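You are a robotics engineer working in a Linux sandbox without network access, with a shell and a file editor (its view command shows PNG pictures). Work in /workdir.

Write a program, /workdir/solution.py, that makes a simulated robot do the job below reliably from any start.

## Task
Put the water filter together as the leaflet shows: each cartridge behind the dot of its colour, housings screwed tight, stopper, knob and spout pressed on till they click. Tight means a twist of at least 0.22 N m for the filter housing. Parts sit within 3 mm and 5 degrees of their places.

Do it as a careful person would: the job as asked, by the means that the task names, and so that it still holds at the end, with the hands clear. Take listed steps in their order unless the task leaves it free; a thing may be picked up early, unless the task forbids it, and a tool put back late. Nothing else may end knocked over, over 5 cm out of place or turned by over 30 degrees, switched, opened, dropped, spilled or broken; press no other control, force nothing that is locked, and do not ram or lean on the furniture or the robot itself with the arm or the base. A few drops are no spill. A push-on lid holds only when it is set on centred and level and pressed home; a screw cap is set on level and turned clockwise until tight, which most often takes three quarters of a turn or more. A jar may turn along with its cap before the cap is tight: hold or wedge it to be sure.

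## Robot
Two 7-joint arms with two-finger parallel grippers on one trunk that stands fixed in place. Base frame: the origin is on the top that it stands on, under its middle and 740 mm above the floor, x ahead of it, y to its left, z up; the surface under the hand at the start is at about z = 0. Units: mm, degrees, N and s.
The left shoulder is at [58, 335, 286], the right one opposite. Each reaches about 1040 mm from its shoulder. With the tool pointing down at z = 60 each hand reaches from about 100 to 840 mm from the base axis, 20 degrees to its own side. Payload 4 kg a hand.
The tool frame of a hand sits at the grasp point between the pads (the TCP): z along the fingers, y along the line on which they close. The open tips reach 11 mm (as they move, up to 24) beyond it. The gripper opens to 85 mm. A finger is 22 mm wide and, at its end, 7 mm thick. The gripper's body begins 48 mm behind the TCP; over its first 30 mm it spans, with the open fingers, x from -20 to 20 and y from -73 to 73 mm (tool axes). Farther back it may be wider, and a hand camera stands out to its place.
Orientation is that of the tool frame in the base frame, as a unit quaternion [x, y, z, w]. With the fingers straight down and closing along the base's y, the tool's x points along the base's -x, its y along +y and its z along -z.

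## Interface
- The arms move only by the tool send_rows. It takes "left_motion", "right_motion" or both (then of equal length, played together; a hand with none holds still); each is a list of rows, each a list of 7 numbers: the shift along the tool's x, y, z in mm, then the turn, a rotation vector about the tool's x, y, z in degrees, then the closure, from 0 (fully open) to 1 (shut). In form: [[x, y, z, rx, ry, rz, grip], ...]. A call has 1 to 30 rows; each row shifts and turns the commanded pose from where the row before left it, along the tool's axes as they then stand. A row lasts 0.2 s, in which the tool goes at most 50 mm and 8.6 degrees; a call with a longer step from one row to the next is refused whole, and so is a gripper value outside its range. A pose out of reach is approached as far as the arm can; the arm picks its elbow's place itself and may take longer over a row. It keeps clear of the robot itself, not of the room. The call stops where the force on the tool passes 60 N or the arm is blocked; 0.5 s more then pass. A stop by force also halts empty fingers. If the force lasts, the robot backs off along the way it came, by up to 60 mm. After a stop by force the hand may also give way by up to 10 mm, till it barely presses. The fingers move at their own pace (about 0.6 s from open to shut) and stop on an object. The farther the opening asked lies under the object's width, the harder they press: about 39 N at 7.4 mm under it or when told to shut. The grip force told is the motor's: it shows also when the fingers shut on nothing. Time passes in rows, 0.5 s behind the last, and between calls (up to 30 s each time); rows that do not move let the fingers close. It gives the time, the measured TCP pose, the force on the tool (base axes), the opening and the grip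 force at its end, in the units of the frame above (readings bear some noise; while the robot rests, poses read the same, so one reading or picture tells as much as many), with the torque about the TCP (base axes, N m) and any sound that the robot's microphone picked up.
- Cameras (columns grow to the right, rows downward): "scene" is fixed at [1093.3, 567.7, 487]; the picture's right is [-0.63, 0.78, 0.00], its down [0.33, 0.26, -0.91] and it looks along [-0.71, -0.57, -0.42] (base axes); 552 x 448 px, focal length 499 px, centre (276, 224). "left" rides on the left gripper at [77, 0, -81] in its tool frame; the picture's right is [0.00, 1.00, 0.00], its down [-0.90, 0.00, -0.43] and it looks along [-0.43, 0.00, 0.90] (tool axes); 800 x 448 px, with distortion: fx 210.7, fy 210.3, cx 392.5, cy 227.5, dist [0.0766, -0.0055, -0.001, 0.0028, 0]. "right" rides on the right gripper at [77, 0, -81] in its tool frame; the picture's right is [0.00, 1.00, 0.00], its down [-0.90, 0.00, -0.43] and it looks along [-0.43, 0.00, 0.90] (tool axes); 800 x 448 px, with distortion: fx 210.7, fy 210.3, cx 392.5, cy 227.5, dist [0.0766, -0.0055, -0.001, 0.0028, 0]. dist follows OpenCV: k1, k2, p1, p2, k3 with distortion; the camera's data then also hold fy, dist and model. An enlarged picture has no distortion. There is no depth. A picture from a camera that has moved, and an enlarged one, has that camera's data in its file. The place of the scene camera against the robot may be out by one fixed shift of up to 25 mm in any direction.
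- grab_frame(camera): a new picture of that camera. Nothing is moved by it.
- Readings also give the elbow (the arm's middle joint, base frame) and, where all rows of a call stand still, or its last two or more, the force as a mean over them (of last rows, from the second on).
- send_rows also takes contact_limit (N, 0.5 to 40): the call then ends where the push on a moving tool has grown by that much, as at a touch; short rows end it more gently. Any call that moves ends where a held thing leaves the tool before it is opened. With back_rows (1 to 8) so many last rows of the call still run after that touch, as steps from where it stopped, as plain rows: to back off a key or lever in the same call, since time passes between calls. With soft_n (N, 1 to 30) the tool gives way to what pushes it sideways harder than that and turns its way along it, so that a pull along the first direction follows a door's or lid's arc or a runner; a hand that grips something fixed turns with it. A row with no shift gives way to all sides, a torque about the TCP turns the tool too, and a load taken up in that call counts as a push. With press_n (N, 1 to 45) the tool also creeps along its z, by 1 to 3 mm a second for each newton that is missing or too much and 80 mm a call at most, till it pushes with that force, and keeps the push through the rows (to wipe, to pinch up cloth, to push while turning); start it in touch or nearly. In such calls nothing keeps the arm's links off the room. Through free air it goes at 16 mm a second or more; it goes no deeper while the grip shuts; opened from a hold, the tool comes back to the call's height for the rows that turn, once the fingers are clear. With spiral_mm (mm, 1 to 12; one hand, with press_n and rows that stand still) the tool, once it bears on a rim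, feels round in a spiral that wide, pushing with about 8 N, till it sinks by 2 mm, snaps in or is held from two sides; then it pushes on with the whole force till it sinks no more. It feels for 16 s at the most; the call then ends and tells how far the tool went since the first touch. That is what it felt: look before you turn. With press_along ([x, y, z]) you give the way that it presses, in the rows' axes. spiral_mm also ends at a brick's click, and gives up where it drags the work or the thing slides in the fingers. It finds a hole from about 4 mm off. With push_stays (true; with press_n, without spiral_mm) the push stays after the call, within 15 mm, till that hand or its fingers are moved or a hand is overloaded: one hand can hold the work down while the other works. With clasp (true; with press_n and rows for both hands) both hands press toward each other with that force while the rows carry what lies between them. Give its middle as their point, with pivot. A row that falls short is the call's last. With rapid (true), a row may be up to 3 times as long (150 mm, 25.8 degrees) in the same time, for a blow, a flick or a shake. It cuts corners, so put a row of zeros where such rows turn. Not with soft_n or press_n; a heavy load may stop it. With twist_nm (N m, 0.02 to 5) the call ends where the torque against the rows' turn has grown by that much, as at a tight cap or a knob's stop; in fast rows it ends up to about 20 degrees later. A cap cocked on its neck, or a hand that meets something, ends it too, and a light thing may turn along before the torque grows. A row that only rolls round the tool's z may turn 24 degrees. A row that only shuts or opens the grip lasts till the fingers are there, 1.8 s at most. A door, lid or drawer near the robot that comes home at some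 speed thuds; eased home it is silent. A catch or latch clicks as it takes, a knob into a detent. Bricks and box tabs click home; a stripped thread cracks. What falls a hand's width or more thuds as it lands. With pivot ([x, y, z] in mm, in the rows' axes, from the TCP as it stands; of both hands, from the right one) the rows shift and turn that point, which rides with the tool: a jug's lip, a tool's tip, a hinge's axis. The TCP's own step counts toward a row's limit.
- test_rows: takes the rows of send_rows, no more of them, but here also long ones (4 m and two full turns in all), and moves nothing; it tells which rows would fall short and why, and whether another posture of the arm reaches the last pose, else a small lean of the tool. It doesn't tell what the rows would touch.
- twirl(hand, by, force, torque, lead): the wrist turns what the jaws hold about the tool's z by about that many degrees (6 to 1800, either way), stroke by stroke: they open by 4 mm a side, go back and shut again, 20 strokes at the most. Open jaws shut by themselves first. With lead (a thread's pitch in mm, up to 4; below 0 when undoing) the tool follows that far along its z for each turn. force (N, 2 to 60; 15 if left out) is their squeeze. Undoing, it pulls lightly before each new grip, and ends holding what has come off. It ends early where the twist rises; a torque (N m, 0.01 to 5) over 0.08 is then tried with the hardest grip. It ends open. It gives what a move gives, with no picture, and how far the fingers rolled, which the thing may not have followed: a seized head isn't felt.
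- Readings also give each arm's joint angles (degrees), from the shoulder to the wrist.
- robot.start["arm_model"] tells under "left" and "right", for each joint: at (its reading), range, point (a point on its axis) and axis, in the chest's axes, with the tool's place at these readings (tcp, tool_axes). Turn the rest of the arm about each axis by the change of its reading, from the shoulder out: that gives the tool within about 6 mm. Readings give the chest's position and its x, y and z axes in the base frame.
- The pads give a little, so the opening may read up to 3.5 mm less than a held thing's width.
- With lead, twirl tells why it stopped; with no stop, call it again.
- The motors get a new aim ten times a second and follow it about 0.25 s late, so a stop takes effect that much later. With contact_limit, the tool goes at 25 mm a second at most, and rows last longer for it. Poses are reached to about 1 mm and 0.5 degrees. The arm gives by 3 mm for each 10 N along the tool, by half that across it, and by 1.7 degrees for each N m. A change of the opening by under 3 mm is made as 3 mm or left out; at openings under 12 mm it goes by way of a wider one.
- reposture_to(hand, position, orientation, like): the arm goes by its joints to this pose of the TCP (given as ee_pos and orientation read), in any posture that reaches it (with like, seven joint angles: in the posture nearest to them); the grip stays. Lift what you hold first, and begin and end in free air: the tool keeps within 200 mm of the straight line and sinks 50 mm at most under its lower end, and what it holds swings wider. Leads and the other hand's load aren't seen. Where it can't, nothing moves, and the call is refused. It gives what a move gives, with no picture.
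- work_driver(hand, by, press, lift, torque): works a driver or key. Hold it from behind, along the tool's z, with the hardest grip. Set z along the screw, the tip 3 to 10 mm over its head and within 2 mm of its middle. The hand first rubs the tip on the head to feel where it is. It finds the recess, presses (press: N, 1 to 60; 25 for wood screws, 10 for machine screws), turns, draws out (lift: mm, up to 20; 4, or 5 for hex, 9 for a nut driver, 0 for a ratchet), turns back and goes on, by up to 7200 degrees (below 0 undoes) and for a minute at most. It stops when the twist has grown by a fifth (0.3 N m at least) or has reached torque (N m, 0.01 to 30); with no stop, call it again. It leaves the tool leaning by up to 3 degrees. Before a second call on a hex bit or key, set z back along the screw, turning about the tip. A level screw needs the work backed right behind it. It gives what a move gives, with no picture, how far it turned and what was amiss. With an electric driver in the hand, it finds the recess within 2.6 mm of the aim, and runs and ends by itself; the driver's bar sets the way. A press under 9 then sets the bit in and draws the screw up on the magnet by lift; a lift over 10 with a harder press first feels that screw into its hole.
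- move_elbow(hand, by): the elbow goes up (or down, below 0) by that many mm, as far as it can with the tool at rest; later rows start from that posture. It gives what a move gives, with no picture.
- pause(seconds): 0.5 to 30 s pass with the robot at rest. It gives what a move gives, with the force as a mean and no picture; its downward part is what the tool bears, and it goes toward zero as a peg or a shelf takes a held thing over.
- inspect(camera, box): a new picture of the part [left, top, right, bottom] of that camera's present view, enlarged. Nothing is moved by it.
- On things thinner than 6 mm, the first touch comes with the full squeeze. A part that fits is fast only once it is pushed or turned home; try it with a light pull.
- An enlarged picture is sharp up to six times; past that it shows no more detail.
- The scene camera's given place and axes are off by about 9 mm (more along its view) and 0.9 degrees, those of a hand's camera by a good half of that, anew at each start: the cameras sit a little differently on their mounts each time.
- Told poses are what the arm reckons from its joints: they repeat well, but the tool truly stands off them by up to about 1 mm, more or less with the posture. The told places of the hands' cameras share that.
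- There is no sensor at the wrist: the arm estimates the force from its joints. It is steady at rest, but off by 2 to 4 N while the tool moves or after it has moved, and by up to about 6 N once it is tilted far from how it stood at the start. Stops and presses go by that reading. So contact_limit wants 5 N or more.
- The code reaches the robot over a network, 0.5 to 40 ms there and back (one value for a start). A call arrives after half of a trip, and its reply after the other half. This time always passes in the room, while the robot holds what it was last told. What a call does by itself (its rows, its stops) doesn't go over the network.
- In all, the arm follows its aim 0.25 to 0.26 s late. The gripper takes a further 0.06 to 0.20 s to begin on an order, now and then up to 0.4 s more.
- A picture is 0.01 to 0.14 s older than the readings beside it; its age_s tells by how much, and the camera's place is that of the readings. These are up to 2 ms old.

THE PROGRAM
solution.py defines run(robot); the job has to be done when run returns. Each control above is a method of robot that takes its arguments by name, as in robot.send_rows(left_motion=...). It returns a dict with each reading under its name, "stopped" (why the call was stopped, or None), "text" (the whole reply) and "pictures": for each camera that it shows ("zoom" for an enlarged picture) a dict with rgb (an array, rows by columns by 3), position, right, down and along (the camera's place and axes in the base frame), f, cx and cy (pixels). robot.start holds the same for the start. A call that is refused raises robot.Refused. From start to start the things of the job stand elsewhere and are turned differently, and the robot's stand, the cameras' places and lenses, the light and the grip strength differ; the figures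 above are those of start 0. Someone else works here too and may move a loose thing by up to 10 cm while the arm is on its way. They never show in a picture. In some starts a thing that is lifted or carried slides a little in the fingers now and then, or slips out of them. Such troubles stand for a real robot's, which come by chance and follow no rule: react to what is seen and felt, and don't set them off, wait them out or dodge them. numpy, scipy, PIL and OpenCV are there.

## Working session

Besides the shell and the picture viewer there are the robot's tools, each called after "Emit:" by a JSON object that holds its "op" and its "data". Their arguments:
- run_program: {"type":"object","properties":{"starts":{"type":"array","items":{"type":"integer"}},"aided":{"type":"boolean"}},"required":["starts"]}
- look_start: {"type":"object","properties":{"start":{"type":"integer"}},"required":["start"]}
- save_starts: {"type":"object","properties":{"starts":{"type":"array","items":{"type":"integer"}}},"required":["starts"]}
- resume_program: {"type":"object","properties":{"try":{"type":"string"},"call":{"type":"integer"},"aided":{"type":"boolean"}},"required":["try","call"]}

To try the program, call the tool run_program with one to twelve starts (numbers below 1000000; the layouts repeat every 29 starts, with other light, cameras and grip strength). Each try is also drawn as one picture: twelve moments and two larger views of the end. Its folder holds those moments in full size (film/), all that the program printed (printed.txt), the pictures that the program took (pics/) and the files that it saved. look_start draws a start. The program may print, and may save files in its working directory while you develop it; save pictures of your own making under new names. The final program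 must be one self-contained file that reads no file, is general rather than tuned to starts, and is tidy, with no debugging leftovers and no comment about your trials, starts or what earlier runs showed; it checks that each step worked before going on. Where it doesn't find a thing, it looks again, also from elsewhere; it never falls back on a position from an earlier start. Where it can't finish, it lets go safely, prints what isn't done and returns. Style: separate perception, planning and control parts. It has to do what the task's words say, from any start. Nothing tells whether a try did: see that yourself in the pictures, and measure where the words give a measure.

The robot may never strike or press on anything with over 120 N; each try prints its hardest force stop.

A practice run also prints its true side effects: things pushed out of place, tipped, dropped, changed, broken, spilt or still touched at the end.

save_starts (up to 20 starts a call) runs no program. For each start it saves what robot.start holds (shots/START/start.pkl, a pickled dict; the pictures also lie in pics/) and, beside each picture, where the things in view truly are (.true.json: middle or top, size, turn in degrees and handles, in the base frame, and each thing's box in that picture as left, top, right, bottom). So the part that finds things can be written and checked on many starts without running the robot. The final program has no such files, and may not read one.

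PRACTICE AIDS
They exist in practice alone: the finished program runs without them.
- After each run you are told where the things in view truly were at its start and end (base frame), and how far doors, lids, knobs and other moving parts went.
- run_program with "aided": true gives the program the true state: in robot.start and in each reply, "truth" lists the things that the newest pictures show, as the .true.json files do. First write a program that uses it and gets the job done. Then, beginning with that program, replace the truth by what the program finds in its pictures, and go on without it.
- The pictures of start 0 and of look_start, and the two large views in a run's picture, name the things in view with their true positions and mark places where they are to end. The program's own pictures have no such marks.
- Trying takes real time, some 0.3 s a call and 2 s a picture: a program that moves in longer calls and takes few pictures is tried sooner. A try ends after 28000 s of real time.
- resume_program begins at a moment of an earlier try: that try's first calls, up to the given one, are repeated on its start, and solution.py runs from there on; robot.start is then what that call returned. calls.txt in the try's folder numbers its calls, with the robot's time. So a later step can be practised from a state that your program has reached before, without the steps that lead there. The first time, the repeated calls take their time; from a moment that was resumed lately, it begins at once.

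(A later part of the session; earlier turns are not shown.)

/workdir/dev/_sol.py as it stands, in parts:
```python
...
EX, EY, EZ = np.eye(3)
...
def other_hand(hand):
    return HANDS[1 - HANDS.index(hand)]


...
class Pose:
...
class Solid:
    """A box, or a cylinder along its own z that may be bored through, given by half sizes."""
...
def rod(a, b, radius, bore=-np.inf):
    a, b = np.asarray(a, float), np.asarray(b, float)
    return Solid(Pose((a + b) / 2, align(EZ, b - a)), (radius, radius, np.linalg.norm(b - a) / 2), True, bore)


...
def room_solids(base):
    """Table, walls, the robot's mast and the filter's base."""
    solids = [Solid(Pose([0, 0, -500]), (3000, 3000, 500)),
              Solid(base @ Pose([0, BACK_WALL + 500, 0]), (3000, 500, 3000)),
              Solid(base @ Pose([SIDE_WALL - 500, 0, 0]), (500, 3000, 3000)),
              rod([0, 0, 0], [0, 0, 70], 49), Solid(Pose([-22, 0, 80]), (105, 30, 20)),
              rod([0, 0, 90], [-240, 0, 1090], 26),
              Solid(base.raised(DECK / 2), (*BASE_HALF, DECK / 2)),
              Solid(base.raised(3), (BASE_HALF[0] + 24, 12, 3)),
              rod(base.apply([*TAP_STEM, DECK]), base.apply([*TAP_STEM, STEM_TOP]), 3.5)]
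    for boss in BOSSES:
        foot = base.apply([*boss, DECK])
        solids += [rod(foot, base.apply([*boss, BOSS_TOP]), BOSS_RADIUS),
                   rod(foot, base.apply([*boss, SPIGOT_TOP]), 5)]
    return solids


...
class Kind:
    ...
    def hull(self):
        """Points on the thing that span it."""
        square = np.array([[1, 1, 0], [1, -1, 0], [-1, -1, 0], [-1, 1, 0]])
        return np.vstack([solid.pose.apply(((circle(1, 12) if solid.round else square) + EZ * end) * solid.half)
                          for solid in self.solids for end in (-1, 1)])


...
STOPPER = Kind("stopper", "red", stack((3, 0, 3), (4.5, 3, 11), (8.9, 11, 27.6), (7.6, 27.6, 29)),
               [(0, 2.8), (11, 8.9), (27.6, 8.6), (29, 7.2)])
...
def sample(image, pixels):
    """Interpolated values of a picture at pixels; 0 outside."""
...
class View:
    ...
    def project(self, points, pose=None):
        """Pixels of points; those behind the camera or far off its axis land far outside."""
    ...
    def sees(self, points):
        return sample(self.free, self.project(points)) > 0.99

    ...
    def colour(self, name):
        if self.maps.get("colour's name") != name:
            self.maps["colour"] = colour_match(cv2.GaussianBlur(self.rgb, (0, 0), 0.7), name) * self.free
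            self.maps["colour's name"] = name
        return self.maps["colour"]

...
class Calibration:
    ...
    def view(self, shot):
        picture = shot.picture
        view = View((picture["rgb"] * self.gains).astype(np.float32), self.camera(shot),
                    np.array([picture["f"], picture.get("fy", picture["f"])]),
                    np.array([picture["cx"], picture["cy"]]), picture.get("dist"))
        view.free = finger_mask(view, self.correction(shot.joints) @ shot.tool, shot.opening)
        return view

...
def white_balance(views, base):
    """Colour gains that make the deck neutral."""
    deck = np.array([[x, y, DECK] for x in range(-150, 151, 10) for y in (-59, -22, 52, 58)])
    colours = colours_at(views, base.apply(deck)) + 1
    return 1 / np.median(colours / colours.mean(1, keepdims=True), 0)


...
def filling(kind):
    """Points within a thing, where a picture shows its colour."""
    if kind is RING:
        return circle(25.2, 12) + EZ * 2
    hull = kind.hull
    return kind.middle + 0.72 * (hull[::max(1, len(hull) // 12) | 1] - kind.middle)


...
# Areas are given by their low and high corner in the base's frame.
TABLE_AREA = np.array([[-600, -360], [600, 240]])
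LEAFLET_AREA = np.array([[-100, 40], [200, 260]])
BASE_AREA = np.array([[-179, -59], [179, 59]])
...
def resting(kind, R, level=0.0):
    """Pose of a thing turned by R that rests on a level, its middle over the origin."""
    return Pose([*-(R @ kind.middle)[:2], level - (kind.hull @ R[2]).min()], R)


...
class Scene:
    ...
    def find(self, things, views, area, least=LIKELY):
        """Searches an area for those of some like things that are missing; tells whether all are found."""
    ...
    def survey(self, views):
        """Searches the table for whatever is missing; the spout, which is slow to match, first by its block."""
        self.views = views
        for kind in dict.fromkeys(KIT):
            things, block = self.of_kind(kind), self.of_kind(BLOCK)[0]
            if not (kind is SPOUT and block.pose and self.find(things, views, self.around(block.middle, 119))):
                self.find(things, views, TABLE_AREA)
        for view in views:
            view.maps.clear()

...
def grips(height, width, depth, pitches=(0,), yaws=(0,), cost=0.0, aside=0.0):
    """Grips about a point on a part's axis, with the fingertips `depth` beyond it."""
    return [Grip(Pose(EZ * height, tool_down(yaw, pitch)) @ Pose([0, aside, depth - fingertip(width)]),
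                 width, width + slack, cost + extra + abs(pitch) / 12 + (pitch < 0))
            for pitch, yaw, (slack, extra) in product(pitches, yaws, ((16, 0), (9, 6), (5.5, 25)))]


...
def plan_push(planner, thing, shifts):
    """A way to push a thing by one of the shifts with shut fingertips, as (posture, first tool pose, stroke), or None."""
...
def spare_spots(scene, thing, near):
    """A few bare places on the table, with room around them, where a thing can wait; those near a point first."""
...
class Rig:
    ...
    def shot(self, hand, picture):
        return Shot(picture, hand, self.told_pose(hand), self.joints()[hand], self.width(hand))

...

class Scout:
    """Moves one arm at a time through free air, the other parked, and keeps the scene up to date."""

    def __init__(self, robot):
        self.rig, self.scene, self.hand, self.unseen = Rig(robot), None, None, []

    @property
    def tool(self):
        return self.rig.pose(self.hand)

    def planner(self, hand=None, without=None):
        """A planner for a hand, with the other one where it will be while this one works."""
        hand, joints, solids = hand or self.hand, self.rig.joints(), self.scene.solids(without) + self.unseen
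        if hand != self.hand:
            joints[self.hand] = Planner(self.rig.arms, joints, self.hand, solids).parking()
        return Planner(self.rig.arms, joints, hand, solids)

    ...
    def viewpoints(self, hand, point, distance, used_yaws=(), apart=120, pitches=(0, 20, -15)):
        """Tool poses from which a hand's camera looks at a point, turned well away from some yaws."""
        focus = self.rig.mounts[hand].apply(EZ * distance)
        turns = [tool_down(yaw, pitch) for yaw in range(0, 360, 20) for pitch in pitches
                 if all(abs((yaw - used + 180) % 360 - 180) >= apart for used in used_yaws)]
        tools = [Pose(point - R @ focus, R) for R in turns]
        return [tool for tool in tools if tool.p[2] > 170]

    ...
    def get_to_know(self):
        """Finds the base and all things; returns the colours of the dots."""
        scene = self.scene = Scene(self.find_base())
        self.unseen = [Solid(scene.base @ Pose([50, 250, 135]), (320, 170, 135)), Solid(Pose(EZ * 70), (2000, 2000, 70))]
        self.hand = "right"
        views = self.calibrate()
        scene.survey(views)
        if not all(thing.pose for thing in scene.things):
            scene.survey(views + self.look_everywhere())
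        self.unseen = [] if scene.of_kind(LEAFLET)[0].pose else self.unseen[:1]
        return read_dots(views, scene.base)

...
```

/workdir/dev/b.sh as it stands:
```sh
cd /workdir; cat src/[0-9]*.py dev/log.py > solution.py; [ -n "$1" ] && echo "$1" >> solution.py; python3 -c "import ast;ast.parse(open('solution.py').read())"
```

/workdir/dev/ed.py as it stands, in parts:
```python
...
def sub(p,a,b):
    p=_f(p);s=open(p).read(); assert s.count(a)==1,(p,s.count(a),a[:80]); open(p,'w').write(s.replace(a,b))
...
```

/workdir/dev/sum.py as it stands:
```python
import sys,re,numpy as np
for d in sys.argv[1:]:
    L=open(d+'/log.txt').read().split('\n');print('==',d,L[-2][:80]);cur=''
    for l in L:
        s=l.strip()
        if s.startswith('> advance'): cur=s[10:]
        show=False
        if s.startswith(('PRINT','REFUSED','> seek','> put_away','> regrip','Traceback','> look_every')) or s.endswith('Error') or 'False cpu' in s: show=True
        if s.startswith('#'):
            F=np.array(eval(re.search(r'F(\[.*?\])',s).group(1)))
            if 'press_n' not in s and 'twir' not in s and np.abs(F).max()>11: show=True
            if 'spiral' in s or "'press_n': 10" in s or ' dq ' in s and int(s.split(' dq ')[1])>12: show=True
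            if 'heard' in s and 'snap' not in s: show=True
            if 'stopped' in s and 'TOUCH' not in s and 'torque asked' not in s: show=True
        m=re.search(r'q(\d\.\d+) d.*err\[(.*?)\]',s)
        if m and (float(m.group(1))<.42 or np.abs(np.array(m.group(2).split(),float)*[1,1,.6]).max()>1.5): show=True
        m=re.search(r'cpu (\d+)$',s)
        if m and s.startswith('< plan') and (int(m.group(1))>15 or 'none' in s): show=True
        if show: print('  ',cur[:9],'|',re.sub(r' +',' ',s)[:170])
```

View /workdir/dev/o/m.png

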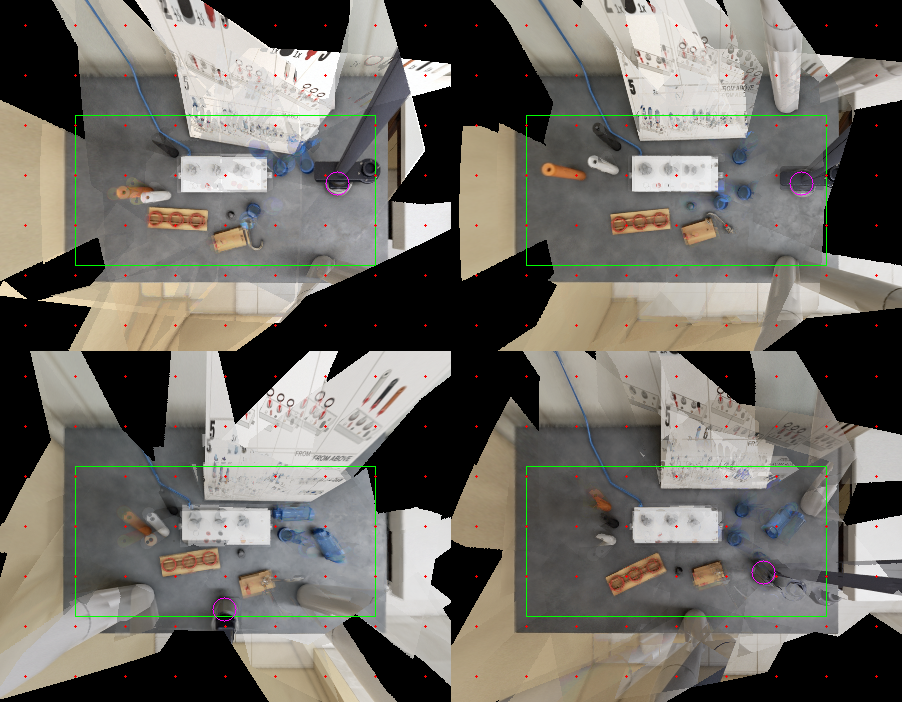

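```bash
cd /workdir && cat dev/ed.py && python3 - <<'E'
import sys;sys.path.insert(0,'dev')
from ed import *
sub('22',"""    hull = kind.hull
    return kind.middle + 0.72""","""    hull = kind.hull[kind.hull[:, 2] > 10] if kind is STOPPER else kind.hull
    return kind.middle + 0.72""")
sub('10',"""              rod([0, 0, 90], [-240, 0, 1090], 26),""","""              rod([-92, 0, 60], [-92, 0, 125], 42), rod([0, 0, 90], [-240, 0, 1090], 26),""")
sub('23',"""TABLE_AREA = np.array([[-600, -360], [600, 240]])
""","""TABLE_AREA = np.array([[-640, -440], [640, 380]])
KIT_AREA = np.array([[-600, -360], [600, 240]])
""")
sub('23',"self.find(things, views, TABLE_AREA)","self.find(things, views, KIT_AREA)")
E
export OMP_NUM_THREADS=1; (timeout 560 python3 dev/t50.py 0 2 stopper,knob > dev/o/s0.txt 2>&1 & timeout 560 python3 dev/t50.py 1 2 stopper,knob > dev/o/s1.txt 2>&1; wait); sort dev/o/s0.txt dev/o/s1.txt | sed 's/_start/_/; s/stopper/st/; s/knob/kn/' | paste - - | cut -c1-200
```

```text
import glob
def _f(p): return glob.glob(f'/workdir/src/{p}*.py')[0] if not '/' in p else p
def sub(p,a,b):
    p=_f(p);s=open(p).read(); assert s.count(a)==1,(p,s.count(a),a[:80]); open(p,'w').write(s.replace(a,b))
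def cut(p,a,z,b):
    """replace from a up to (not including) z; z None = end"""
    p=_f(p);s=open(p).read(); assert s.count(a)==1,(p,s.count(a),a[:80]);i=s.index(a);j=len(s) if z is None else s.index(z,i+1); open(p,'w').write(s[:i]+b+s[j:])
016_58 L0 st q0.69 e2 | kn q0.75 e1 3s	016_60 L2 st q0.79 e1 | kn q0.85 e1 3s
016_63 L5 st q0.83 e1 | kn q0.82 e1 3s	016_68 L10 st q0.63 e1 | kn q0.72 e0 3s
017_58 L0 st q0.69 e2 | kn q0.75 e1 3s	017_60 L2 st q0.79 e1 | kn q0.84 e0 3s
017_63 L5 st q0.81 e1 | kn q0.82 e2 3s	017_68 L10 st q0.63 e1 | kn q0.73 e1 3s
019_100 L13 st q0.83 e1 | kn q0.83 e1 3s	019_103 L16 st q0.71 e1 | kn q0.76 e1 3s
019_109 L22 st q0.70 e1 | kn q0.81 e1 3s	019_114 L27 st q0.77 e1 | kn q0.80 e1 3s
019_88 L1 st q0.66 e1 | kn q0.76 e1 3s	019_90 L3 st q0.71 e1 | kn q0.79 e1 3s
019_92 L5 st q0.68 e1 | kn q0.80 e1 3s	020_100 L13 st q0.84 e1 | kn q0.80 e0 3s
020_103 L16 st q0.73 e1 | kn q0.74 e1 3s	020_109 L22 st q0.72 e1 | kn q0.81 e1 3s
020_88 L1 st q0.59 e1 | kn q0.75 e1 3s	020_91 L4 st q0.64 e1 | kn q0.80 e0 3s
020_98 L11 st q0.66 e1 | kn q0.76 e1 3s	020_99 L12 st q0.69 e1 | kn q0.75 e1 3s
029_103 L16 st q0.73 e1 | kn q0.76 e1 3s	029_116 L0 st q0.69 e1 | kn q0.74 e1 3s
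029_118 L2 st q0.82 e1 | kn q0.85 e0 3s	029_122 L6 st q0.66 e1 | kn q0.77 e1 3s
029_123 L7 st q0.68 e1 | kn q0.78 e2 3s	029_88 L1 st q0.59 e1 | kn q0.75 e1 4s
029_91 L4 st q0.64 e1 | kn q0.80 e1 3s	031_124 L8 st q0.67 e1 | kn q0.78 e1 3s
031_125 L9 st q0.62 e2 | kn q0.80 e1 4s	031_126 L10 st q0.70 e0 | kn q0.80 e1 3s
031_130 L14 st q0.75 e1 | kn q0.82 e1 3s	031_131 L15 st q0.66 e1 | kn q0.79 e1 3s
031_133 L17 st q0.77 e1 | kn q0.80 e1 3s	031_134 L18 st q0.58 e1 | kn q0.64 e1 3s
038_135 L19 st q0.65 e1 | kn q0.73 e1 3s	038_136 L20 st q0.65 e1 | kn q0.82 e1 3s
038_137 L21 st q0.61 e1 | kn q0.76 e1 3s	038_139 L23 st q0.70 e0 | kn q0.71 e0 3s
038_140 L24 st q0.49 e2 | kn q0.73 e2 10s	039_141 L25 st q0.74 e1 | kn q0.82 e1 3s
039_142 L26 st q0.76 e1 | kn q0.79 e0 3s	039_143 L27 st q0.66 e1 | kn q0.70 e1 3s
039_144 L28 st q0.70 e1 | kn q0.82 e1 3s	040_145 L0 st q0.72 e1 | kn q0.81 e1 3s
040_147 L2 st q0.79 e3 | kn q0.83 e3 4s	040_149 L4 st q0.58 e1 | kn q0.73 e0 3s
040_152 L7 st q0.67 e1 | kn q0.76 e1 3s	041_153 L8 st q0.59 e1 | kn q0.68 e1 3s
041_154 L9 st q0.65 e1 | kn q0.82 e1 4s	041_155 L10 st q0.69 e1 | kn q0.79 e0 3s
041_156 L11 st q0.64 e1 | kn q0.78 e0 4s	043_157 L12 st q0.73 e1 | kn q0.80 e1 3s
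043_158 L13 st q0.72 e2 | kn q0.77 e1 3s	043_159 L14 st q0.65 e0 | kn q0.73 e1 3s
043_160 L15 st q0.63 e2 | kn q0.79 e2 3s	043_161 L16 st q0.74 e2 | kn q0.79 e2 3s
```

```bash
cd /workdir && awk 'length>120 {print FILENAME":"FNR": "length}' src/*.py; grep -n '.\{121,\}' src/*.py | cut -c1-200; cat src/12_kin.py; which pyflakes flake8 pycodestyle pylint 2>/dev/null; python3 -c "import pyflakes" 2>&1
```

```text
src/23_scene.py:247: 121
src/32_grips.py:56: 122
src/32_grips.py:138: 122
src/32_grips.py:195: 122
src/32_grips.py:275: 122
src/41_looking.py:74: 121
src/41_looking.py:107: 121
src/41_looking.py:132: 121
src/41_looking.py:138: 121
src/42_handling.py:196: 124
src/42_handling.py:257: 130
src/23_scene.py:247:        blue = [sample(view.colour("blue"), view.project(patch)).mean() for view in self.views if view.sees(patch).all()]
src/32_grips.py:56:    STOPPER: grips(21, 17.5, 6) + grips(23, 17.5, 4, (60, 75, -60, 50), cost=5) + grips(17, 17.5, 4, (135, -135), cost=9),
src/32_grips.py:138:    """The least shift of a ring's pose toward the gripped side that leaves a gap for the fingertips under it, or None."""
src/32_grips.py:195:    """A way to push a thing by one of the shifts with shut fingertips, as (posture, first tool pose, stroke), or None."""
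src/32_grips.py:275:        """Whether a thing is on this seat, fastened or not; a ring that still sits aslant goes down under the housing."""
src/41_looking.py:74:                tools = self.viewpoints(hand, point, distance, yaws) or self.viewpoints(hand, point, distance + 50, yaws)
src/41_looking.py:107:        for x, distance, pitch in (0, 390, 0), (0, 390, 0), (-60, 280, 20), (60, 300, -15), (30, 270, 0), (-30, 320, 25):
src/41_looking.py:132:            calibration.gains = white_balance([calibration.view(shot) for shot in wide if shot.hand == hand], scene.base)
src/41_looking.py:138:        self.unseen = [Solid(scene.base @ Pose([50, 250, 135]), (320, 170, 135)), Solid(Pose(EZ * 70), (2000, 2000, 70))]
src/42_handling.py:196:        plans = ((hand, plan_push(self.planner(hand, thing), thing, shifts)) for hand in (self.hand, other_hand(self.hand)))
src/42_handling.py:257:            spots = [Pose(spot) @ resting(hold.thing.kind, hold.source.R) for spot in spare_spots(scene, hold.thing, self.tool.p)]


# ======================================================================
# Shape of an arm
# ======================================================================

# Layer i of CROSS gives component i of the cross product of a and b as `a @ layer @ b`.
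CROSS = np.cross(np.eye(3)[:, None], np.eye(3)).transpose(2, 0, 1)


def spin(axis, radians):
    """Rotation matrices about unit axes for an array of angles."""
    k = np.einsum("ijk,...j->...ik", CROSS, axis)
    s, c = np.sin(radians)[..., None, None], np.cos(radians)[..., None, None]
    return np.eye(3) + s * k + (1 - c) * (k @ k)


def zyz_angles(R, flip):
    """Z-Y-Z Euler angles of rotation matrices; flip (+1 or -1) is the middle angle's sign."""
    return np.degrees(np.stack([np.arctan2(flip * R[:, 1, 2], flip * R[:, 0, 2]),
                                flip * np.arccos(np.clip(R[:, 2, 2], -1, 1)),
                                np.arctan2(flip * R[:, 2, 1], -flip * R[:, 2, 0])], 1))


class Arm:
    """Forward and inverse kinematics of one arm, for many postures at once."""

    def __init__(self, model, chest):
        self.points = chest.apply(model["point"])
        self.axes = unit(model["axis"]) @ chest.R.T
        self.tool = chest @ Pose(model["tcp"], np.array(model["tool_axes"]).T)
        self.low, self.high = np.array(model["range"], float).T
        points, axes, tcp, R = self.forward(-np.array([model["at"]], float))
        self.points, self.axes = points[0], axes[0]
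        self.tool = Pose(tcp[0], Rotation.from_matrix(R[0]).as_matrix())
        self.shoulder = self.points[1]
        self.upper = self.points[3, 2] - self.points[1, 2]
        self.fore = self.points[5, 2] - self.points[3, 2]
        self.hand = self.tool.p[2] - self.points[5, 2]
        self.signs = np.sign(self.axes.sum(1))

    def forward(self, q):
        """Joint points, joint axes, tool position and tool orientation."""
        R = spin(self.axes, np.radians(q))
        for joint in range(1, 7):
            R[:, joint] = R[:, joint - 1] @ R[:, joint]
        links = np.diff(self.points, axis=0, append=[self.tool.p])
        links, axes = (np.einsum("njab,jb->nja", R, vectors) for vectors in (links, self.axes))
        ends = self.points[0] + links.cumsum(1)
        return ends - links, axes, ends[:, 6], R[:, 6] @ self.tool.R

    def pose(self, q):
        _, _, tcp, R = self.forward(np.array([q], float))
        return Pose(tcp[0], R[0])

    def settle(self, q, p, R, rounds=3):
        """Least joint change that brings postures q to the poses; also the remaining error."""
        lever = 300.0
        for _ in range(rounds):
            points, axes, tcp, now = self.forward(q)
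            twist = Rotation.from_matrix(R @ now.transpose(0, 2, 1)).as_rotvec()
            error = np.concatenate([p - tcp, lever * twist], 1)
            J = np.concatenate([np.cross(axes, tcp[:, None] - points), lever * axes], 2)
            step = J @ np.linalg.solve(J.transpose(0, 2, 1) @ J + 9 * np.eye(6), error[..., None])
            q = q + np.degrees(step[..., 0]).clip(-15, 15)
        return q, np.linalg.norm(error, axis=1)

    def postures(self, pose, swivels=np.arange(-75, 76, 15)):
        """Postures with the elbow above or beside the arm that reach a pose."""
        span = pose.p - self.hand * pose.z - self.shoulder
        d = np.linalg.norm(span)
        if not abs(self.upper - self.fore) + 1 < d < self.upper + self.fore - 2:
            return np.zeros((0, 7))
        n = span / d
        along = (self.upper ** 2 - self.fore ** 2 + d * d) / (2 * d)
        up = unit(EZ - n * n[2])
        elbow = along * n + np.sqrt(self.upper ** 2 - along ** 2) * (spin(n, np.radians(swivels)) @ up)
        z = unit(elbow)
        fore = unit(span - elbow)
        bend = np.arccos(np.clip((z * fore).sum(1), -1, 1))
        x = unit(fore - z * np.cos(bend)[:, None])
        upper = np.stack([x, np.cross(z, x), z], 2)
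        wrist = (upper @ spin(EY, bend)).transpose(0, 2, 1) @ pose.R @ self.tool.R.T
        q = np.concatenate([np.c_[zyz_angles(upper, a), np.degrees(bend), zyz_angles(wrist, b)]
                            for a in (1, -1) for b in (1, -1)]) * self.signs
        q = q[self.margin(q) > 0]
        if not len(q):
            return q
        q, error = self.settle(q, pose.p, pose.R)
        return q[(error < 1.5) & (self.margin(q) > 0)]

    def margin(self, q):
        """Degrees to the nearest joint limit."""
        return np.minimum(q - self.low, self.high - q).min(-1)

    def follow(self, q, start, end):
        """Postures along a straight tool move, and whether each arm keeps up."""
        distance, angle = start.gap(end)
        steps = int(max(1, np.ceil(distance / 25), np.ceil(angle / 10)))
        path, keeps_up = [], np.ones(len(q), bool)
        for share in np.arange(1, steps + 1) / steps:
            pose = start.toward(end, share)
            q, error = self.settle(q, pose.p, pose.R)
            keeps_up &= error < 1.5
            path.append(q)
        return np.stack(path, 1), keeps_up

Traceback (most recent call last):
  File "<string>", line 1, in <module>
    import pyflakes
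ModuleNotFoundError: No module named 'pyflakes'
```

```bash
cd /workdir && python3 - <<'E'
import sys;sys.path.insert(0,'dev')
from ed import *
sub('23',"""        blue = [sample(view.colour("blue"), view.project(patch)).mean() for view in self.views if view.sees(patch).all()]
""","""        views = [view for view in self.views if view.sees(patch).all()]
        blue = [sample(view.colour("blue"), view.project(patch)).mean() for view in views]
""")
sub('32',"""grips(23, 17.5, 4, (60, 75, -60, 50), cost=5) + grips(17, 17.5, 4, (135, -135), cost=9),""","""grips(23, 17.5, 4, (60, 75, -60, 50), cost=5)
    + grips(17, 17.5, 4, (135, -135), cost=9),""")
sub('32','"""The least shift of a ring\'s pose toward the gripped side that leaves a gap for the fingertips under it, or None."""','"""The least shift of a ring toward the gripped side that leaves a gap for the fingertips under it, or None."""')
sub('32','"""A way to push a thing by one of the shifts with shut fingertips, as (posture, first tool pose, stroke), or None."""','"""A way to push a thing by one of the shifts with shut fingertips, as (posture, start pose, stroke), or None."""')
sub('32','"""Whether a thing is on this seat, fastened or not; a ring that still sits aslant goes down under the housing."""','"""Whether a thing is on this seat, fastened or not; a ring that sits aslant goes down under the housing."""')
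sub('41',"""                tools = self.viewpoints(hand, point, distance, yaws) or self.viewpoints(hand, point, distance + 50, yaws)
""","""                tools = (self.viewpoints(hand, point, distance, yaws)
                         or self.viewpoints(hand, point, distance + 50, yaws))
""")
sub('41',"""        for x, distance, pitch in (0, 390, 0), (0, 390, 0), (-60, 280, 20), (60, 300, -15), (30, 270, 0), (-30, 320, 25):
""","""        for x, distance, pitch in MARK_LOOKS:
""")
sub('41',"""class Scout:
""","""# Looks at the base's marks: place along the base, the camera's distance from it, the tool's pitch.
MARK_LOOKS = ((0, 390, 0), (0, 390, 0), (-60, 280, 20), (60, 300, -15), (30, 270, 0), (-30, 320, 25))


class Scout:
""")
sub('41',"""            calibration.gains = white_balance([calibration.view(shot) for shot in wide if shot.hand == hand], scene.base)
""","""            views = [calibration.view(shot) for shot in wide if shot.hand == hand]
            calibration.gains = white_balance(views, scene.base)
""")
sub('41',"""        self.unseen = [Solid(scene.base @ Pose([50, 250, 135]), (320, 170, 135)), Solid(Pose(EZ * 70), (2000, 2000, 70))]
        self.hand = "right"
""","""        leaflet_room = Solid(scene.base @ Pose([50, 250, 135]), (320, 170, 135))
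        self.unseen = [leaflet_room, Solid(Pose(EZ * 70), (2000, 2000, 70))]
        self.hand = "right"
""")
sub('41',"""else self.unseen[:1]""","""else [leaflet_room]""")
sub('42',"""        plans = ((hand, plan_push(self.planner(hand, thing), thing, shifts)) for hand in (self.hand, other_hand(self.hand)))
""","""        hands = self.hand, other_hand(self.hand)
        plans = ((hand, plan_push(self.planner(hand, thing), thing, shifts)) for hand in hands)
""")
sub('42',"""            spots = [Pose(spot) @ resting(hold.thing.kind, hold.source.R) for spot in spare_spots(scene, hold.thing, self.tool.p)]
""","""            spots = [Pose(spot) @ resting(hold.thing.kind, hold.source.R)
                     for spot in spare_spots(scene, hold.thing, self.tool.p)]
""")
E
awk 'length>120 {print FILENAME":"FNR": "length}' src/*.py; sh dev/b.sh; cp -r src bak/src_07
```

```text
(no output)
```

Emit:
{"op": "run_program", "data": {"starts": [200,201,202,203,204,205,206]}}

```text
start 200: the program ran to its end; ended at 924 s after 476 calls; force stops 0; side effects: none; picture: runs/044_start200/film.png
truly, at the start (base frame, mm): sealing ring middle [731.0, 113.0, 19.0], turned 163.0 degrees; white cartridge middle [727.0, -11.0, 44.0], turned -164.0 degrees; sealing ring middle [657.0, 135.0, 19.0], turned 163.0 degrees; black cartridge middle [762.0, -91.0, 44.0], turned 153.0 degrees; sealing ring middle [582.0, 158.0, 19.0], turned 163.0 degrees; orange cartridge middle [827.0, -106.0, 44.0], turned 29.0 degrees; filter housing middle [250.0, -1.0, 27.0], turned -142.0 degrees; filter housing middle [261.0, -92.0, 62.0], turned -144.0 degrees; filter housing middle [150.0, -66.0, 62.0], turned -175.0 degrees; filter spout middle [401.0, 166.0, 73.0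], turned -157.0 degrees; drain stopper middle [481.0, 201.0, 25.0], turned -157.0 degrees; tap knob middle [467.0, 88.0, 11.0], turned -160.0 degrees; filter leaflet middle [426.0, -277.0, 133.0], turned 174.0 degrees; small block middle [449.0, 187.0, 11.0], turned -157.0 degrees; ribbed board middle [657.0, 135.0, 9.0], turned 163.0 degrees
truly, at the end (base frame, mm): sealing ring middle [434.0, -50.0, 32.0], turned 133.0 degrees; white cartridge middle [616.0, -51.0, 88.0], turned -180.0 degrees; sealing ring middle [615.0, -50.0, 32.0], turned 164.0 degrees; black cartridge middle [525.0, -50.0, 88.0], turned 122.0 degrees; sealing ring middle [525.0, -50.0, 32.0], turned 118.0 degrees; orange cartridge middle [435.0, -51.0, 88.0], turned -46.0 degrees; filter housing middle [435.0, -50.0, 96.0], turned -107.0 degrees; filter housing middle [615.0, -50.0, 96.0], turned -11.0 degrees; filter housing middle [525.0, -50.0, 96.0], turned -131.0 degrees; filter spout middle [348.0, -63.0, 81.0], turned 180.0 degrees; drain stopper middle [570.0, 8.0, 34.0], turned -172.0 degrees; tap knob middle [365.0, 1.0, 41.0], turned -159.0 degrees
The filter is put together.

start 201: the program ran to its end; ended at 935 s after 497 calls; force stops 0; side effects: none; picture: runs/044_start201/film.png
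truly, at the start (base frame, mm): sealing ring middle [719.0, 100.0, 19.0], turned 176.0 degrees; white cartridge middle [759.0, 8.0, 44.0], turned -171.0 degrees; sealing ring middle [642.0, 106.0, 19.0], turned 176.0 degrees; black cartridge middle [707.0, -88.0, 44.0], turned -177.0 degrees; sealing ring middle [564.0, 111.0, 19.0], turned 176.0 degrees; orange cartridge middle [801.0, -140.0, 44.0], turned -91.0 degrees; filter housing middle [314.0, 100.0, 62.0], turned -179.0 degrees; filter housing middle [255.0, -20.0, 62.0], turned 176.0 degrees; filter housing middle [125.0, -75.0, 62.0], turned 155.0 degrees; filter spout middle [365.0, 177.0, 19.0], turned 17.0 degrees; drain stopper middle [462.0, 183.0, 25.0], turned -179.0 degrees; tap knob middle [474.0, 71.0, 11.0], turned -158.0 degrees; filter leaflet middle [427.0, -250.0, 133.0], turned 173.0 degrees; small block middle [427.0, 183.0, 11.0], turned -179.0 degrees; ribbed board middle [642.0, 106.0, 9.0], turned 176.0 degrees
truly, at the end (base frame, mm): sealing ring middle [435.0, -50.0, 32.0], turned -171.0 degrees; white cartridge middle [615.0, -50.0, 88.0], turned 175.0 degrees; sealing ring middle [615.0, -50.0, 32.0], turned 173.0 degrees; black cartridge middle [525.0, -50.0, 88.0], turned -165.0 degrees; sealing ring middle [526.0, -49.0, 32.0], turned 167.0 degrees; orange cartridge middle [435.0, -50.0, 88.0], turned -161.0 degrees; filter housing middle [615.0, -50.0, 96.0], turned 149.0 degrees; filter housing middle [525.0, -50.0, 96.0], turned 141.0 degrees; filter housing middle [435.0, -50.0, 96.0], turned 106.0 degrees; filter spout middle [348.0, -63.0, 81.0], turned 179.0 degrees; drain stopper middle [570.0, 8.0, 34.0], turned 150.0 degrees; tap knob middle [365.0, 1.0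, 41.0], turned -142.0 degrees
black cartridge: the black cartridge slipped out of the fingers
The filter is put together.

start 202: the program ran to its end; ended at 956 s after 481 calls; force stops 0; side effects: none; picture: runs/044_start202/film.png
truly, at the start (base frame, mm): sealing ring middle [409.0, 426.0, 19.0], turned -119.0 degrees; white cartridge middle [482.0, 317.0, 44.0], turned -145.0 degrees; sealing ring middle [371.0, 358.0, 19.0], turned -119.0 degrees; black cartridge middle [553.0, 265.0, 44.0], turned 101.0 degrees; sealing ring middle [333.0, 290.0, 19.0], turned -119.0 degrees; orange cartridge middle [649.0, 315.0, 44.0], turned -144.0 degrees; filter housing middle [165.0, -24.0, 27.0], turned -175.0 degrees; filter housing middle [247.0, -146.0, 62.0], turned -137.0 degrees; filter housing middle [91.0, -151.0, 27.0], turned -19.0 degrees; filter spout middle [130.0, 77.0, 73.0], turned -116.0 degrees; drain stopper middle [168.0, 155.0, 25.0], turned -116.0 degrees; tap knob middle [248.0, 238.0, 11.0], turned -154.0 degrees; filter leaflet middle [534.0, -58.0, 133.0], turned -143.0 degrees; ribbed board middle [371.0, 358.0, 9.0], turned -119.0 degrees; small block middle [153.0, 123.0, 11.0], turned -116.0 degrees
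truly, at the end (base frame, mm): sealing ring middle [344.0, 60.0, 32.0], turned 150.0 degrees; white cartridge middle [470.0, 187.0, 88.0], turned -176.0 degrees; sealing ring middle [407.0, 124.0, 32.0], turned -179.0 degrees; black cartridge middle [407.0, 124.0, 88.0], turned 71.0 degrees; orange cartridge middle [342.0, 60.0, 88.0], turned 170.0 degrees; filter housing middle [343.0, 60.0, 96.0], turned 131.0 degrees; filter housing middle [470.0, 187.0, 96.0], turned -65.0 degrees; filter housing middle [407.0, 124.0, 96.0], turned -16.0 degrees; filter spout middle [290.0, -10.0, 81.0], turned -136.0 degrees; drain stopper middle [397.0, 197.0, 34.0], turned -147.0 degrees; tap knob middle [257.0, 47.0, 41.0], turned -169.0 degrees
The filter is put together.

start 203: the program ran to its end; ended at 996 s after 515 calls; force stops 0; side effects: none; picture: runs/044_start203/film.png
truly, at the start (base frame, mm): sealing ring middle [753.0, 117.0, 19.0], turned -175.0 degrees; white cartridge middle [722.0, -59.0, 44.0], turned -173.0 degrees; sealing ring middle [676.0, 110.0, 19.0], turned -175.0 degrees; black cartridge middle [598.0, -168.0, 44.0], turned 3.0 degrees; sealing ring middle [598.0, 102.0, 19.0], turned -175.0 degrees; orange cartridge middle [831.0, -52.0, 44.0], turned 169.0 degrees; filter housing middle [281.0, 85.0, 62.0], turned -175.0 degrees; filter housing middle [278.0, -100.0, 62.0], turned 168.0 degrees; filter housing middle [136.0, 45.0, 27.0], turned -14.0 degrees; filter spout middle [404.0, 158.0, 73.0], turned -165.0 degrees; drain stopper middle [489.0, 180.0, 25.0], turned -165.0 degrees; tap knob middle [463.0, 73.0, 11.0], turned -66.0 degrees; filter leaflet middle [473.0, -309.0, 133.0], turned -180.0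 degrees; small block middle [455.0, 171.0, 11.0], turned -165.0 degrees; ribbed board middle [676.0, 110.0, 9.0], turned -175.0 degrees
truly, at the end (base frame, mm): sealing ring middle [435.0, -50.0, 32.0], turned 172.0 degrees; white cartridge middle [615.0, -51.0, 88.0], turned -172.0 degrees; sealing ring middle [526.0, -50.0, 32.0], turned 171.0 degrees; black cartridge middle [524.0, -50.0, 88.0], turned 4.0 degrees; sealing ring middle [614.0, -51.0, 32.0], turned 163.0 degrees; orange cartridge middle [435.0, -51.0, 88.0], turned 110.0 degrees; filter housing middle [525.0, -50.0, 96.0], turned 153.0 degrees; filter housing middle [615.0, -50.0, 96.0], turned 149.0 degrees; filter housing middle [435.0, -50.0, 96.0], turned 1.0 degrees; filter spout middle [348.0, -63.0, 81.0], turned -179.0 degrees; drain stopper middle [570.0, 8.0, 34.0], turned 180.0 degrees; tap knob middle [365.0, 1.0, 41.0], turned -66.0 degrees
housing behind the orange dot: the housing is not where it was
The filter is put together.

start 204: the program ran to its end; ended at 1054 s after 528 calls; force stops 0; side effects: none; picture: runs/044_start204/film.png
truly, at the start (base frame, mm): sealing ring middle [762.0, 108.0, 19.0], turned -175.0 degrees; white cartridge middle [714.0, -39.0, 44.0], turned -172.0 degrees; sealing ring middle [684.0, 102.0, 19.0], turned -175.0 degrees; black cartridge middle [735.0, -112.0, 44.0], turned 8.0 degrees; sealing ring middle [606.0, 96.0, 19.0], turned -175.0 degrees; orange cartridge middle [934.0, 83.0, 44.0], turned -131.0 degrees; filter housing middle [278.0, 10.0, 62.0], turned 164.0 degrees; filter housing middle [274.0, -84.0, 62.0], turned 175.0 degrees; filter housing middle [155.0, -1.0, 62.0], turned -148.0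 degrees; filter spout middle [254.0, 117.0, 73.0], turned 173.0 degrees; drain stopper middle [341.0, 106.0, 25.0], turned 173.0 degrees; tap knob middle [499.0, 90.0, 11.0], turned 54.0 degrees; filter leaflet middle [451.0, -265.0, 133.0], turned -170.0 degrees; small block middle [306.0, 111.0, 11.0], turned 173.0 degrees; ribbed board middle [684.0, 102.0, 9.0], turned -175.0 degrees
truly, at the end (base frame, mm): sealing ring middle [435.0, -50.0, 32.0], turned 155.0 degrees; white cartridge middle [615.0, -51.0, 88.0], turned -173.0 degrees; black cartridge middle [525.0, -51.0, 88.0], turned -7.0 degrees; sealing ring middle [615.0, -50.0, 32.0], turned 175.0 degrees; orange cartridge middle [435.0, -51.0, 88.0], turned -116.0 degrees; filter housing middle [615.0, -50.0, 96.0], turned 131.0 degrees; filter housing middle [525.0, -50.0, 96.0], turned 143.0 degrees; filter housing middle [435.0, -50.0, 96.0], turned 161.0 degrees; filter spout middle [348.0, -63.0, 81.0], turned -180.0 degrees; drain stopper middle [570.0, 8.0, 34.0], turned 145.0 degrees; tap knob middle [365.0, 1.0, 41.0], turned 54.0 degrees
stopper: the stopper slipped out of the fingers
The ring behind the black dot has left its place.
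The ring behind the orange dot has left its place.
The filter is put together.

start 205: the program ran to its end; ended at 1103 s after 571 calls; force stops 0; side effects: none; picture: runs/044_start205/film.png
truly, at the start (base frame, mm): sealing ring middle [731.0, 142.0, 19.0], turned 160.0 degrees; white cartridge middle [737.0, 20.0, 44.0], turned 142.0 degrees; sealing ring middle [657.0, 169.0, 19.0], turned 160.0 degrees; black cartridge middle [740.0, -94.0, 44.0], turned -162.0 degrees; sealing ring middle [584.0, 196.0, 19.0], turned 160.0 degrees; orange cartridge middle [893.0, -46.0, 44.0], turned 1.0 degrees; filter housing middle [256.0, 46.0, 62.0], turned 177.0 degrees; filter housing middle [265.0, -92.0, 62.0], turned -167.0 degrees; filter housing middle [139.0, -56.0, 27.0], turned -78.0 degrees; filter spout middle [351.0, 164.0, 73.0], turned -142.0 degrees; drain stopper middle [420.0, 217.0, 25.0], turned -142.0 degrees; tap knob middle [495.0, 133.0, 11.0], turned 170.0 degrees; filter leaflet middle [448.0, -263.0, 133.0], turned -179.0 degrees; small block middle [393.0, 196.0, 11.0], turned -142.0 degrees; ribbed board middle [657.0, 169.0, 9.0], turned 160.0 degrees
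truly, at the end (base frame, mm): sealing ring middle [435.0, -51.0, 32.0], turned 132.0 degrees; white cartridge middle [615.0, -51.0, 88.0], turned 127.0 degrees; sealing ring middle [616.0, -49.0, 32.0], turned 140.0 degrees; black cartridge middle [525.0, -50.0, 88.0], turned 167.0 degrees; sealing ring middle [525.0, -49.0, 32.0], turned 136.0 degrees; orange cartridge middle [435.0, -50.0, 88.0], turned -89.0 degrees; filter housing middle [525.0, -50.0, 96.0], turned -141.0 degrees; filter housing middle [615.0, -50.0, 96.0], turned -22.0 degrees; filter housing middle [435.0, -50.0, 96.0], turned 73.0 degrees; filter spout middle [348.0, -63.0, 81.0], turned 180.0 degrees; drain stopper middle [570.0, 8.0, 34.0], turned 172.0 degrees; tap knob middle [365.0, 1.0, 41.0], turned 170.0 degrees
stopper: the stopper slipped out of the fingers
spout: the spout does not sit in its place
The filter is put together.

start 206: the program ran to its end; ended at 1003 s after 512 calls; force stops 0; side effects: none; picture: runs/044_start206/film.png
truly, at the start (base frame, mm): sealing ring middle [428.0, 420.0, 19.0], turned -118.0 degrees; white cartridge middle [530.0, 323.0, 44.0], turned 69.0 degrees; sealing ring middle [391.0, 351.0, 19.0], turned -118.0 degrees; black cartridge middle [589.0, 262.0, 44.0], turned 54.0 degrees; sealing ring middle [355.0, 283.0, 19.0], turned -118.0 degrees; orange cartridge middle [578.0, 429.0, 44.0], turned 126.0 degrees; filter housing middle [113.0, -24.0, 62.0], turned -133.0 degrees; filter housing middle [229.0, -60.0, 62.0], turned -130.0 degrees; filter housing middle [116.0, -172.0, 27.0], turned -98.0 degrees; filter spout middle [124.0, 112.0, 73.0], turned -168.0 degrees; drain stopper middle [209.0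, 130.0, 25.0], turned -168.0 degrees; tap knob middle [286.0, 200.0, 11.0], turned -136.0 degrees; filter leaflet middle [437.0, -133.0, 133.0], turned -129.0 degrees; ribbed board middle [391.0, 351.0, 9.0], turned -118.0 degrees; small block middle [174.0, 123.0, 11.0], turned -168.0 degrees
truly, at the end (base frame, mm): sealing ring middle [343.0, 59.0, 32.0], turned 161.0 degrees; white cartridge middle [470.0, 188.0, 88.0], turned 39.0 degrees; sealing ring middle [406.0, 124.0, 32.0], turned -174.0 degrees; black cartridge middle [406.0, 124.0, 88.0], turned 34.0 degrees; orange cartridge middle [343.0, 61.0, 88.0], turned 65.0 degrees; filter housing middle [407.0, 124.0, 96.0], turned -78.0 degrees; filter housing middle [470.0, 187.0, 96.0], turned -45.0 degrees; filter housing middle [343.0, 60.0, 96.0], turned 84.0 degrees; filter spout middle [291.0, -11.0, 81.0], turned -134.0 degrees; drain stopper middle [397.0, 197.0, 34.0], turned 177.0 degrees; tap knob middle [257.0, 47.0, 41.0], turned -136.0 degrees
housing behind the black dot: the housing is not fast yet
The filter is put together.
```

```bash
cd /workdir; python3 dev/sum.py runs/044_start20* 2>&1 | cut -c1-190 | head -120
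```

```text
== runs/044_start200 END cpu 107
   housing b | #332 498s send l [611.6, -46.7, 178.3] F[-1.2, 0.2, 9.4] w32.9 {'press_n': 10, 'soft_n': 3}
   housing b | #333 514s send l [611.4, -46.2, 178.0] F[-0.3, 0.3, 6.3] w32.9 {'press_n': 10, 'spiral_mm': 5} {'the left tool went since the first touch': [-0.2, 0.4, -0.3]}
   housing b | #385 653s send l [524.1, -49.0, 144.1] F[-3.5, 3.8, 9.4] w52.4 {'press_n': 10, 'soft_n': 3}
   housing b | < plan none cpu 0
   housing b | > regrip housing right
   spout | > put_away
   spout | PRINT The filter is put together.
== runs/044_start201 END cpu 115
   black car | #268 402s repo l [680.1, 201.9, 191.8] F[-1.6, -3.0, -1.0] w0.0 stopped (left hand): the held thing left the tool {'heard': 'thud', 'stopped (left hand)': 'the held thing
   black car | PRINT black cartridge: the black cartridge slipped out of the fingers
   black car | > put_away
   black car | > seek black cartridge
   black car | REFUSED reposture_to it found no way there; nothing moved
   spout | < plan none cpu 0
   spout | REFUSED reposture_to it found no way there; nothing moved
   spout | REFUSED reposture_to it found no way there; nothing moved
   spout | > put_away
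   spout | PRINT The filter is put together.
== runs/044_start202 END cpu 147
   housing b | < plan none cpu 0
   housing b | < plan none cpu 0
   housing b | > regrip housing left
   housing b | < plan none cpu 0
   housing b | < plan right cost 33 gripcost 24 z[-0.87, 0.0, -0.5] open 68.6 in[39.3 3.3 57.8] lift[ 0. 0. 40.] q[ 36. 32. 0. 129. -21. 52. -40.] to [ 165.6 -108.9 -0. ] cpu 23
   housing b | > regrip housing right
   housing b | REFUSED reposture_to it found no way there; nothing moved
   spout | > put_away
   spout | PRINT The filter is put together.
== runs/044_start203 END cpu 123
   white car | #245 387s send l [611.9, -45.9, 128.7] F[-2.8, 0.7, 9.5] w34.6 {'press_n': 10, 'soft_n': 3}
   housing b | < plan none cpu 0
   housing b | > regrip housing right
   housing b | REFUSED reposture_to it found no way there; nothing moved
   housing b | #401 726s repo r [191.1, 134.7, 174.7] F[0.4, 1.1, 0.1] w68.3 {'heard': 'thud'} [74, 31, 0, 91, 0, 59, 136]
   housing b | PRINT housing behind the orange dot: the housing is not where it was
   housing b | > put_away
   housing b | > seek housing
   housing b | < plan none cpu 0
   housing b | > regrip housing right
   spout | > put_away
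   spout | PRINT The filter is put together.
== runs/044_start204 END cpu 159
   stopper | #112 196s send r [570.0, 7.2, 77.2] F[-0.8, -3.7, -0.5] w0.0 {'contact_limit': 8.0} stopped in row 3 (right hand): the held thing left the tool
   stopper | PRINT stopper: the stopper slipped out of the fingers
   stopper | > put_away
   stopper | > seek stopper
   stopper | > look_everywhere
   ring behi | < sits_home False cpu 0
   ring behi | PRINT The ring behind the black dot has left its place.
   ring behi | > seek ring
   ring behi | < sits_home False cpu 0
   ring behi | PRINT The ring behind the orange dot has left its place.
   ring behi | > seek ring
   orange ca | REFUSED reposture_to it found no way there; nothing moved
   spout | > put_away
   spout | PRINT The filter is put together.
== runs/044_start205 END cpu 180
   stopper | #104 193s send r [421.0, 217.5, 92.0] F[1.1, 1.7, 0.8] w0.0 stopped in row 2 (right hand): the held thing left the tool
   stopper | PRINT stopper: the stopper slipped out of the fingers
   stopper | > put_away
   stopper | > seek stopper
   orange ca | REFUSED reposture_to it found no way there; nothing moved
   housing b | < plan none cpu 0
   housing b | > regrip housing left
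   spout | #484 924s send l [364.0, -64.3, 134.3] F[-0.1, 2.7, 9.3] w9.9 {'press_n': 10, 'soft_n': 3}
   spout | < press_home False cpu 0
   spout | < sits_home False cpu 0
   spout | PRINT spout: the spout does not sit in its place
   spout | > put_away
   spout | > seek spout
   spout | < plan none cpu 0
   spout | > put_away
   spout | PRINT The filter is put together.
== runs/044_start206 END cpu 125
   housing b | #359 599s send l [407.8, 127.7, 159.5] F[1.8, 7.2, 10.0] w52.4 {'press_n': 10, 'soft_n': 3}
   housing b | #360 605s send l [407.8, 127.9, 159.5] F[0.3, 0.3, 1.1] w52.4 {'press_n': 10, 'spiral_mm': 5} stopped in row 3 (left hand): it sank and bears again, or is held from two s
   housing b | #375 623s send l [409.2, 131.8, 162.1] F[-1.0, 4.2, 10.8] w52.4 {'press_n': 10, 'soft_n': 3}
   housing b | #376 631s send l [408.4, 131.2, 157.5] F[1.5, -0.2, 0.6] w52.4 {'press_n': 10, 'spiral_mm': 5} stopped in row 3 (left hand): it sank and bears again, or is held from two 
   housing b | PRINT housing behind the black dot: the housing is not fast yet
   housing b | > put_away
   housing b | < plan none cpu 0
   housing b | < plan none cpu 8
   housing b | < plan none cpu 0
   housing b | < plan none cpu 0
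   housing b | < plan none cpu 0
   housing b | < plan none cpu 0
   housing b | < plan none cpu 0
   housing b | < plan none cpu 0
   housing b | < plan none cpu 0
   housing b | < plan none cpu 0
   housing b | < plan none cpu 0
   housing b | < plan none cpu 0
   housing b | < plan none cpu 0
   housing b | < plan none cpu 0
   housing b | < plan none cpu 0
   housing b | < plan none cpu 0
   housing b | < plan none cpu 0
   housing b | < plan none cpu 0
   housing b | < plan none cpu 0
   housing b | < plan none cpu 0
   housing b | < plan none cpu 0
   housing b | < plan none cpu 0
   housing b | < plan none cpu 8
   housing b | > regrip housing left
   housing b | < plan none cpu 0
   housing b | > regrip housing left
   spout | > put_away
   spout | PRINT The filter is put together.
```

```bash
cd /workdir && for s in 200 201 202 203 204 205 206; do echo == $s; grep -n "twir" runs/044_start$s/log.txt | cut -c1-420 | sed 's/ \+/ /g; s/{.by.: \([0-9]*\), .force.: 40, .torque.: 0.45, .lead.: 3.0}/by \1/' | cut -c1-330; done
```

```text
== 200
505: #357 613s twir l [615.2, -50.1, 139.5] F[2.3, 1.6, -0.9] w65.2 by 1000 the twist at the wrist rose to the torque asked for {'fingers rolled': 713.0, 'strokes': 7} 
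548: #386 722s twir l [524.5, -49.5, 140.2] F[-0.3, 2.0, -0.8] w66.0 by 1000 the twist at the wrist rose to the torque asked for {'fingers rolled': 723.0, 'strokes': 7} 
644: #443 877s twir r [435.7, -50.3, 140.3] F[-0.6, -1.7, 2.0] w66.0 by 1000 the twist at the wrist rose to the torque asked for {'fingers rolled': 709.0, 'strokes': 6} 
== 201
536: #375 639s twir r [614.8, -49.8, 140.7] F[-0.3, -0.7, -1.0] w66.0 by 1000 the twist at the wrist rose to the torque asked for {'fingers rolled': 709.0, 'strokes': 6} 
579: #403 736s twir r [524.6, -49.1, 140.5] F[-0.2, 0.0, 0.3] w65.2 by 1000 the twist at the wrist rose to the torque asked for {'fingers rolled': 712.0, 'strokes': 6} 
621: #431 841s twir r [434.8, -49.8, 141.7] F[0.7, -1.2, -1.5] w64.8 by 1000 the twist at the wrist rose to the torque asked for {'fingers rolled': 704.0, 'strokes': 7} 
== 202
470: #332 558s twir l [470.0, 187.2, 139.6] F[0.9, 2.1, -0.2] w66.1 by 1000 the twist at the wrist rose to the torque asked for {'fingers rolled': 710.0, 'strokes': 6} 
571: #392 750s twir r [342.9, 60.7, 138.4] F[-0.8, 0.3, -1.2] w64.7 by 1000 the twist at the wrist rose to the torque asked for {'fingers rolled': 718.0, 'strokes': 7} 
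666: #447 915s twir r [406.5, 124.8, 139.5] F[-1.5, 0.2, -1.0] w66.1 by 1000 the twist at the wrist rose to the torque asked for {'fingers rolled': 710.0, 'strokes': 6} 
== 203
476: #338 573s twir r [614.6, -49.4, 141.6] F[-1.0, 2.4, 1.0] w66.3 by 1000 the twist at the wrist rose to the torque asked for {'fingers rolled': 709.0, 'strokes': 6} 
519: #366 667s twir r [524.5, -49.3, 141.6] F[0.3, 1.6, 0.1] w64.7 by 1000 the twist at the wrist rose to the torque asked for {'fingers rolled': 712.0, 'strokes': 6} 
709: #475 920s twir r [433.0, -50.5, 140.5] F[1.6, 2.2, 2.1] w66.3 by 1000 the twist at the wrist rose to the torque asked for {'fingers rolled': 691.0, 'strokes': 6} 
== 204
646: #437 803s twir r [614.9, -50.6, 140.8] F[-0.9, -3.7, 1.2] w65.1 by 1000 the twist at the wrist rose to the torque asked for {'fingers rolled': 703.0, 'strokes': 7} 
689: #465 909s twir r [525.9, -50.5, 143.5] F[-2.0, -2.9, 0.3] w65.1 by 1000 the twist at the wrist rose to the torque asked for {'fingers rolled': 713.0, 'strokes': 7} 
731: #493 1005s twir r [435.1, -51.0, 139.9] F[-1.5, -3.2, -0.5] w66.0 by 1000 the twist at the wrist rose to the torque asked for {'fingers rolled': 691.0, 'strokes': 6} 
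== 205
542: #375 632s twir l [615.3, -49.9, 140.8] F[-0.5, 1.7, 1.1] w64.8 by 1000 the twist at the wrist rose to the torque asked for {'fingers rolled': 719.0, 'strokes': 7} 
584: #403 730s twir l [525.1, -50.2, 145.5] F[0.1, 0.8, 2.4] w65.6 by 1000 the twist at the wrist rose to the torque asked for {'fingers rolled': 721.0, 'strokes': 6} 
678: #458 888s twir l [435.1, -49.6, 140.3] F[-0.6, 0.7, 1.4] w64.8 by 1000 the twist at the wrist rose to the torque asked for {'fingers rolled': 715.0, 'strokes': 6} 
== 206
470: #332 564s twir l [470.3, 188.1, 140.0] F[1.4, 1.3, 0.9] w66.0 by 1000 the twist at the wrist rose to the torque asked for {'fingers rolled': 704.0, 'strokes': 7} 
533: #377 686s twir l [406.9, 130.3, 171.4] F[0.1, 1.0, 0.1] w34.1 by 1000 the grip shut on nothing {'fingers rolled': 500.0, 'strokes': 4} 
563: #394 731s twir l [406.7, 124.1, 138.9] F[0.8, 2.2, -0.6] w66.0 by 1000 the twist at the wrist rose to the torque asked for {'fingers rolled': 225.0, 'strokes': 4} 
751: #474 951s twir l [343.4, 61.0, 137.7] F[0.9, -0.2, 0.5] w66.0 by 1000 the twist at the wrist rose to the torque asked for {'fingers rolled': 720.0, 'strokes': 6} 
```

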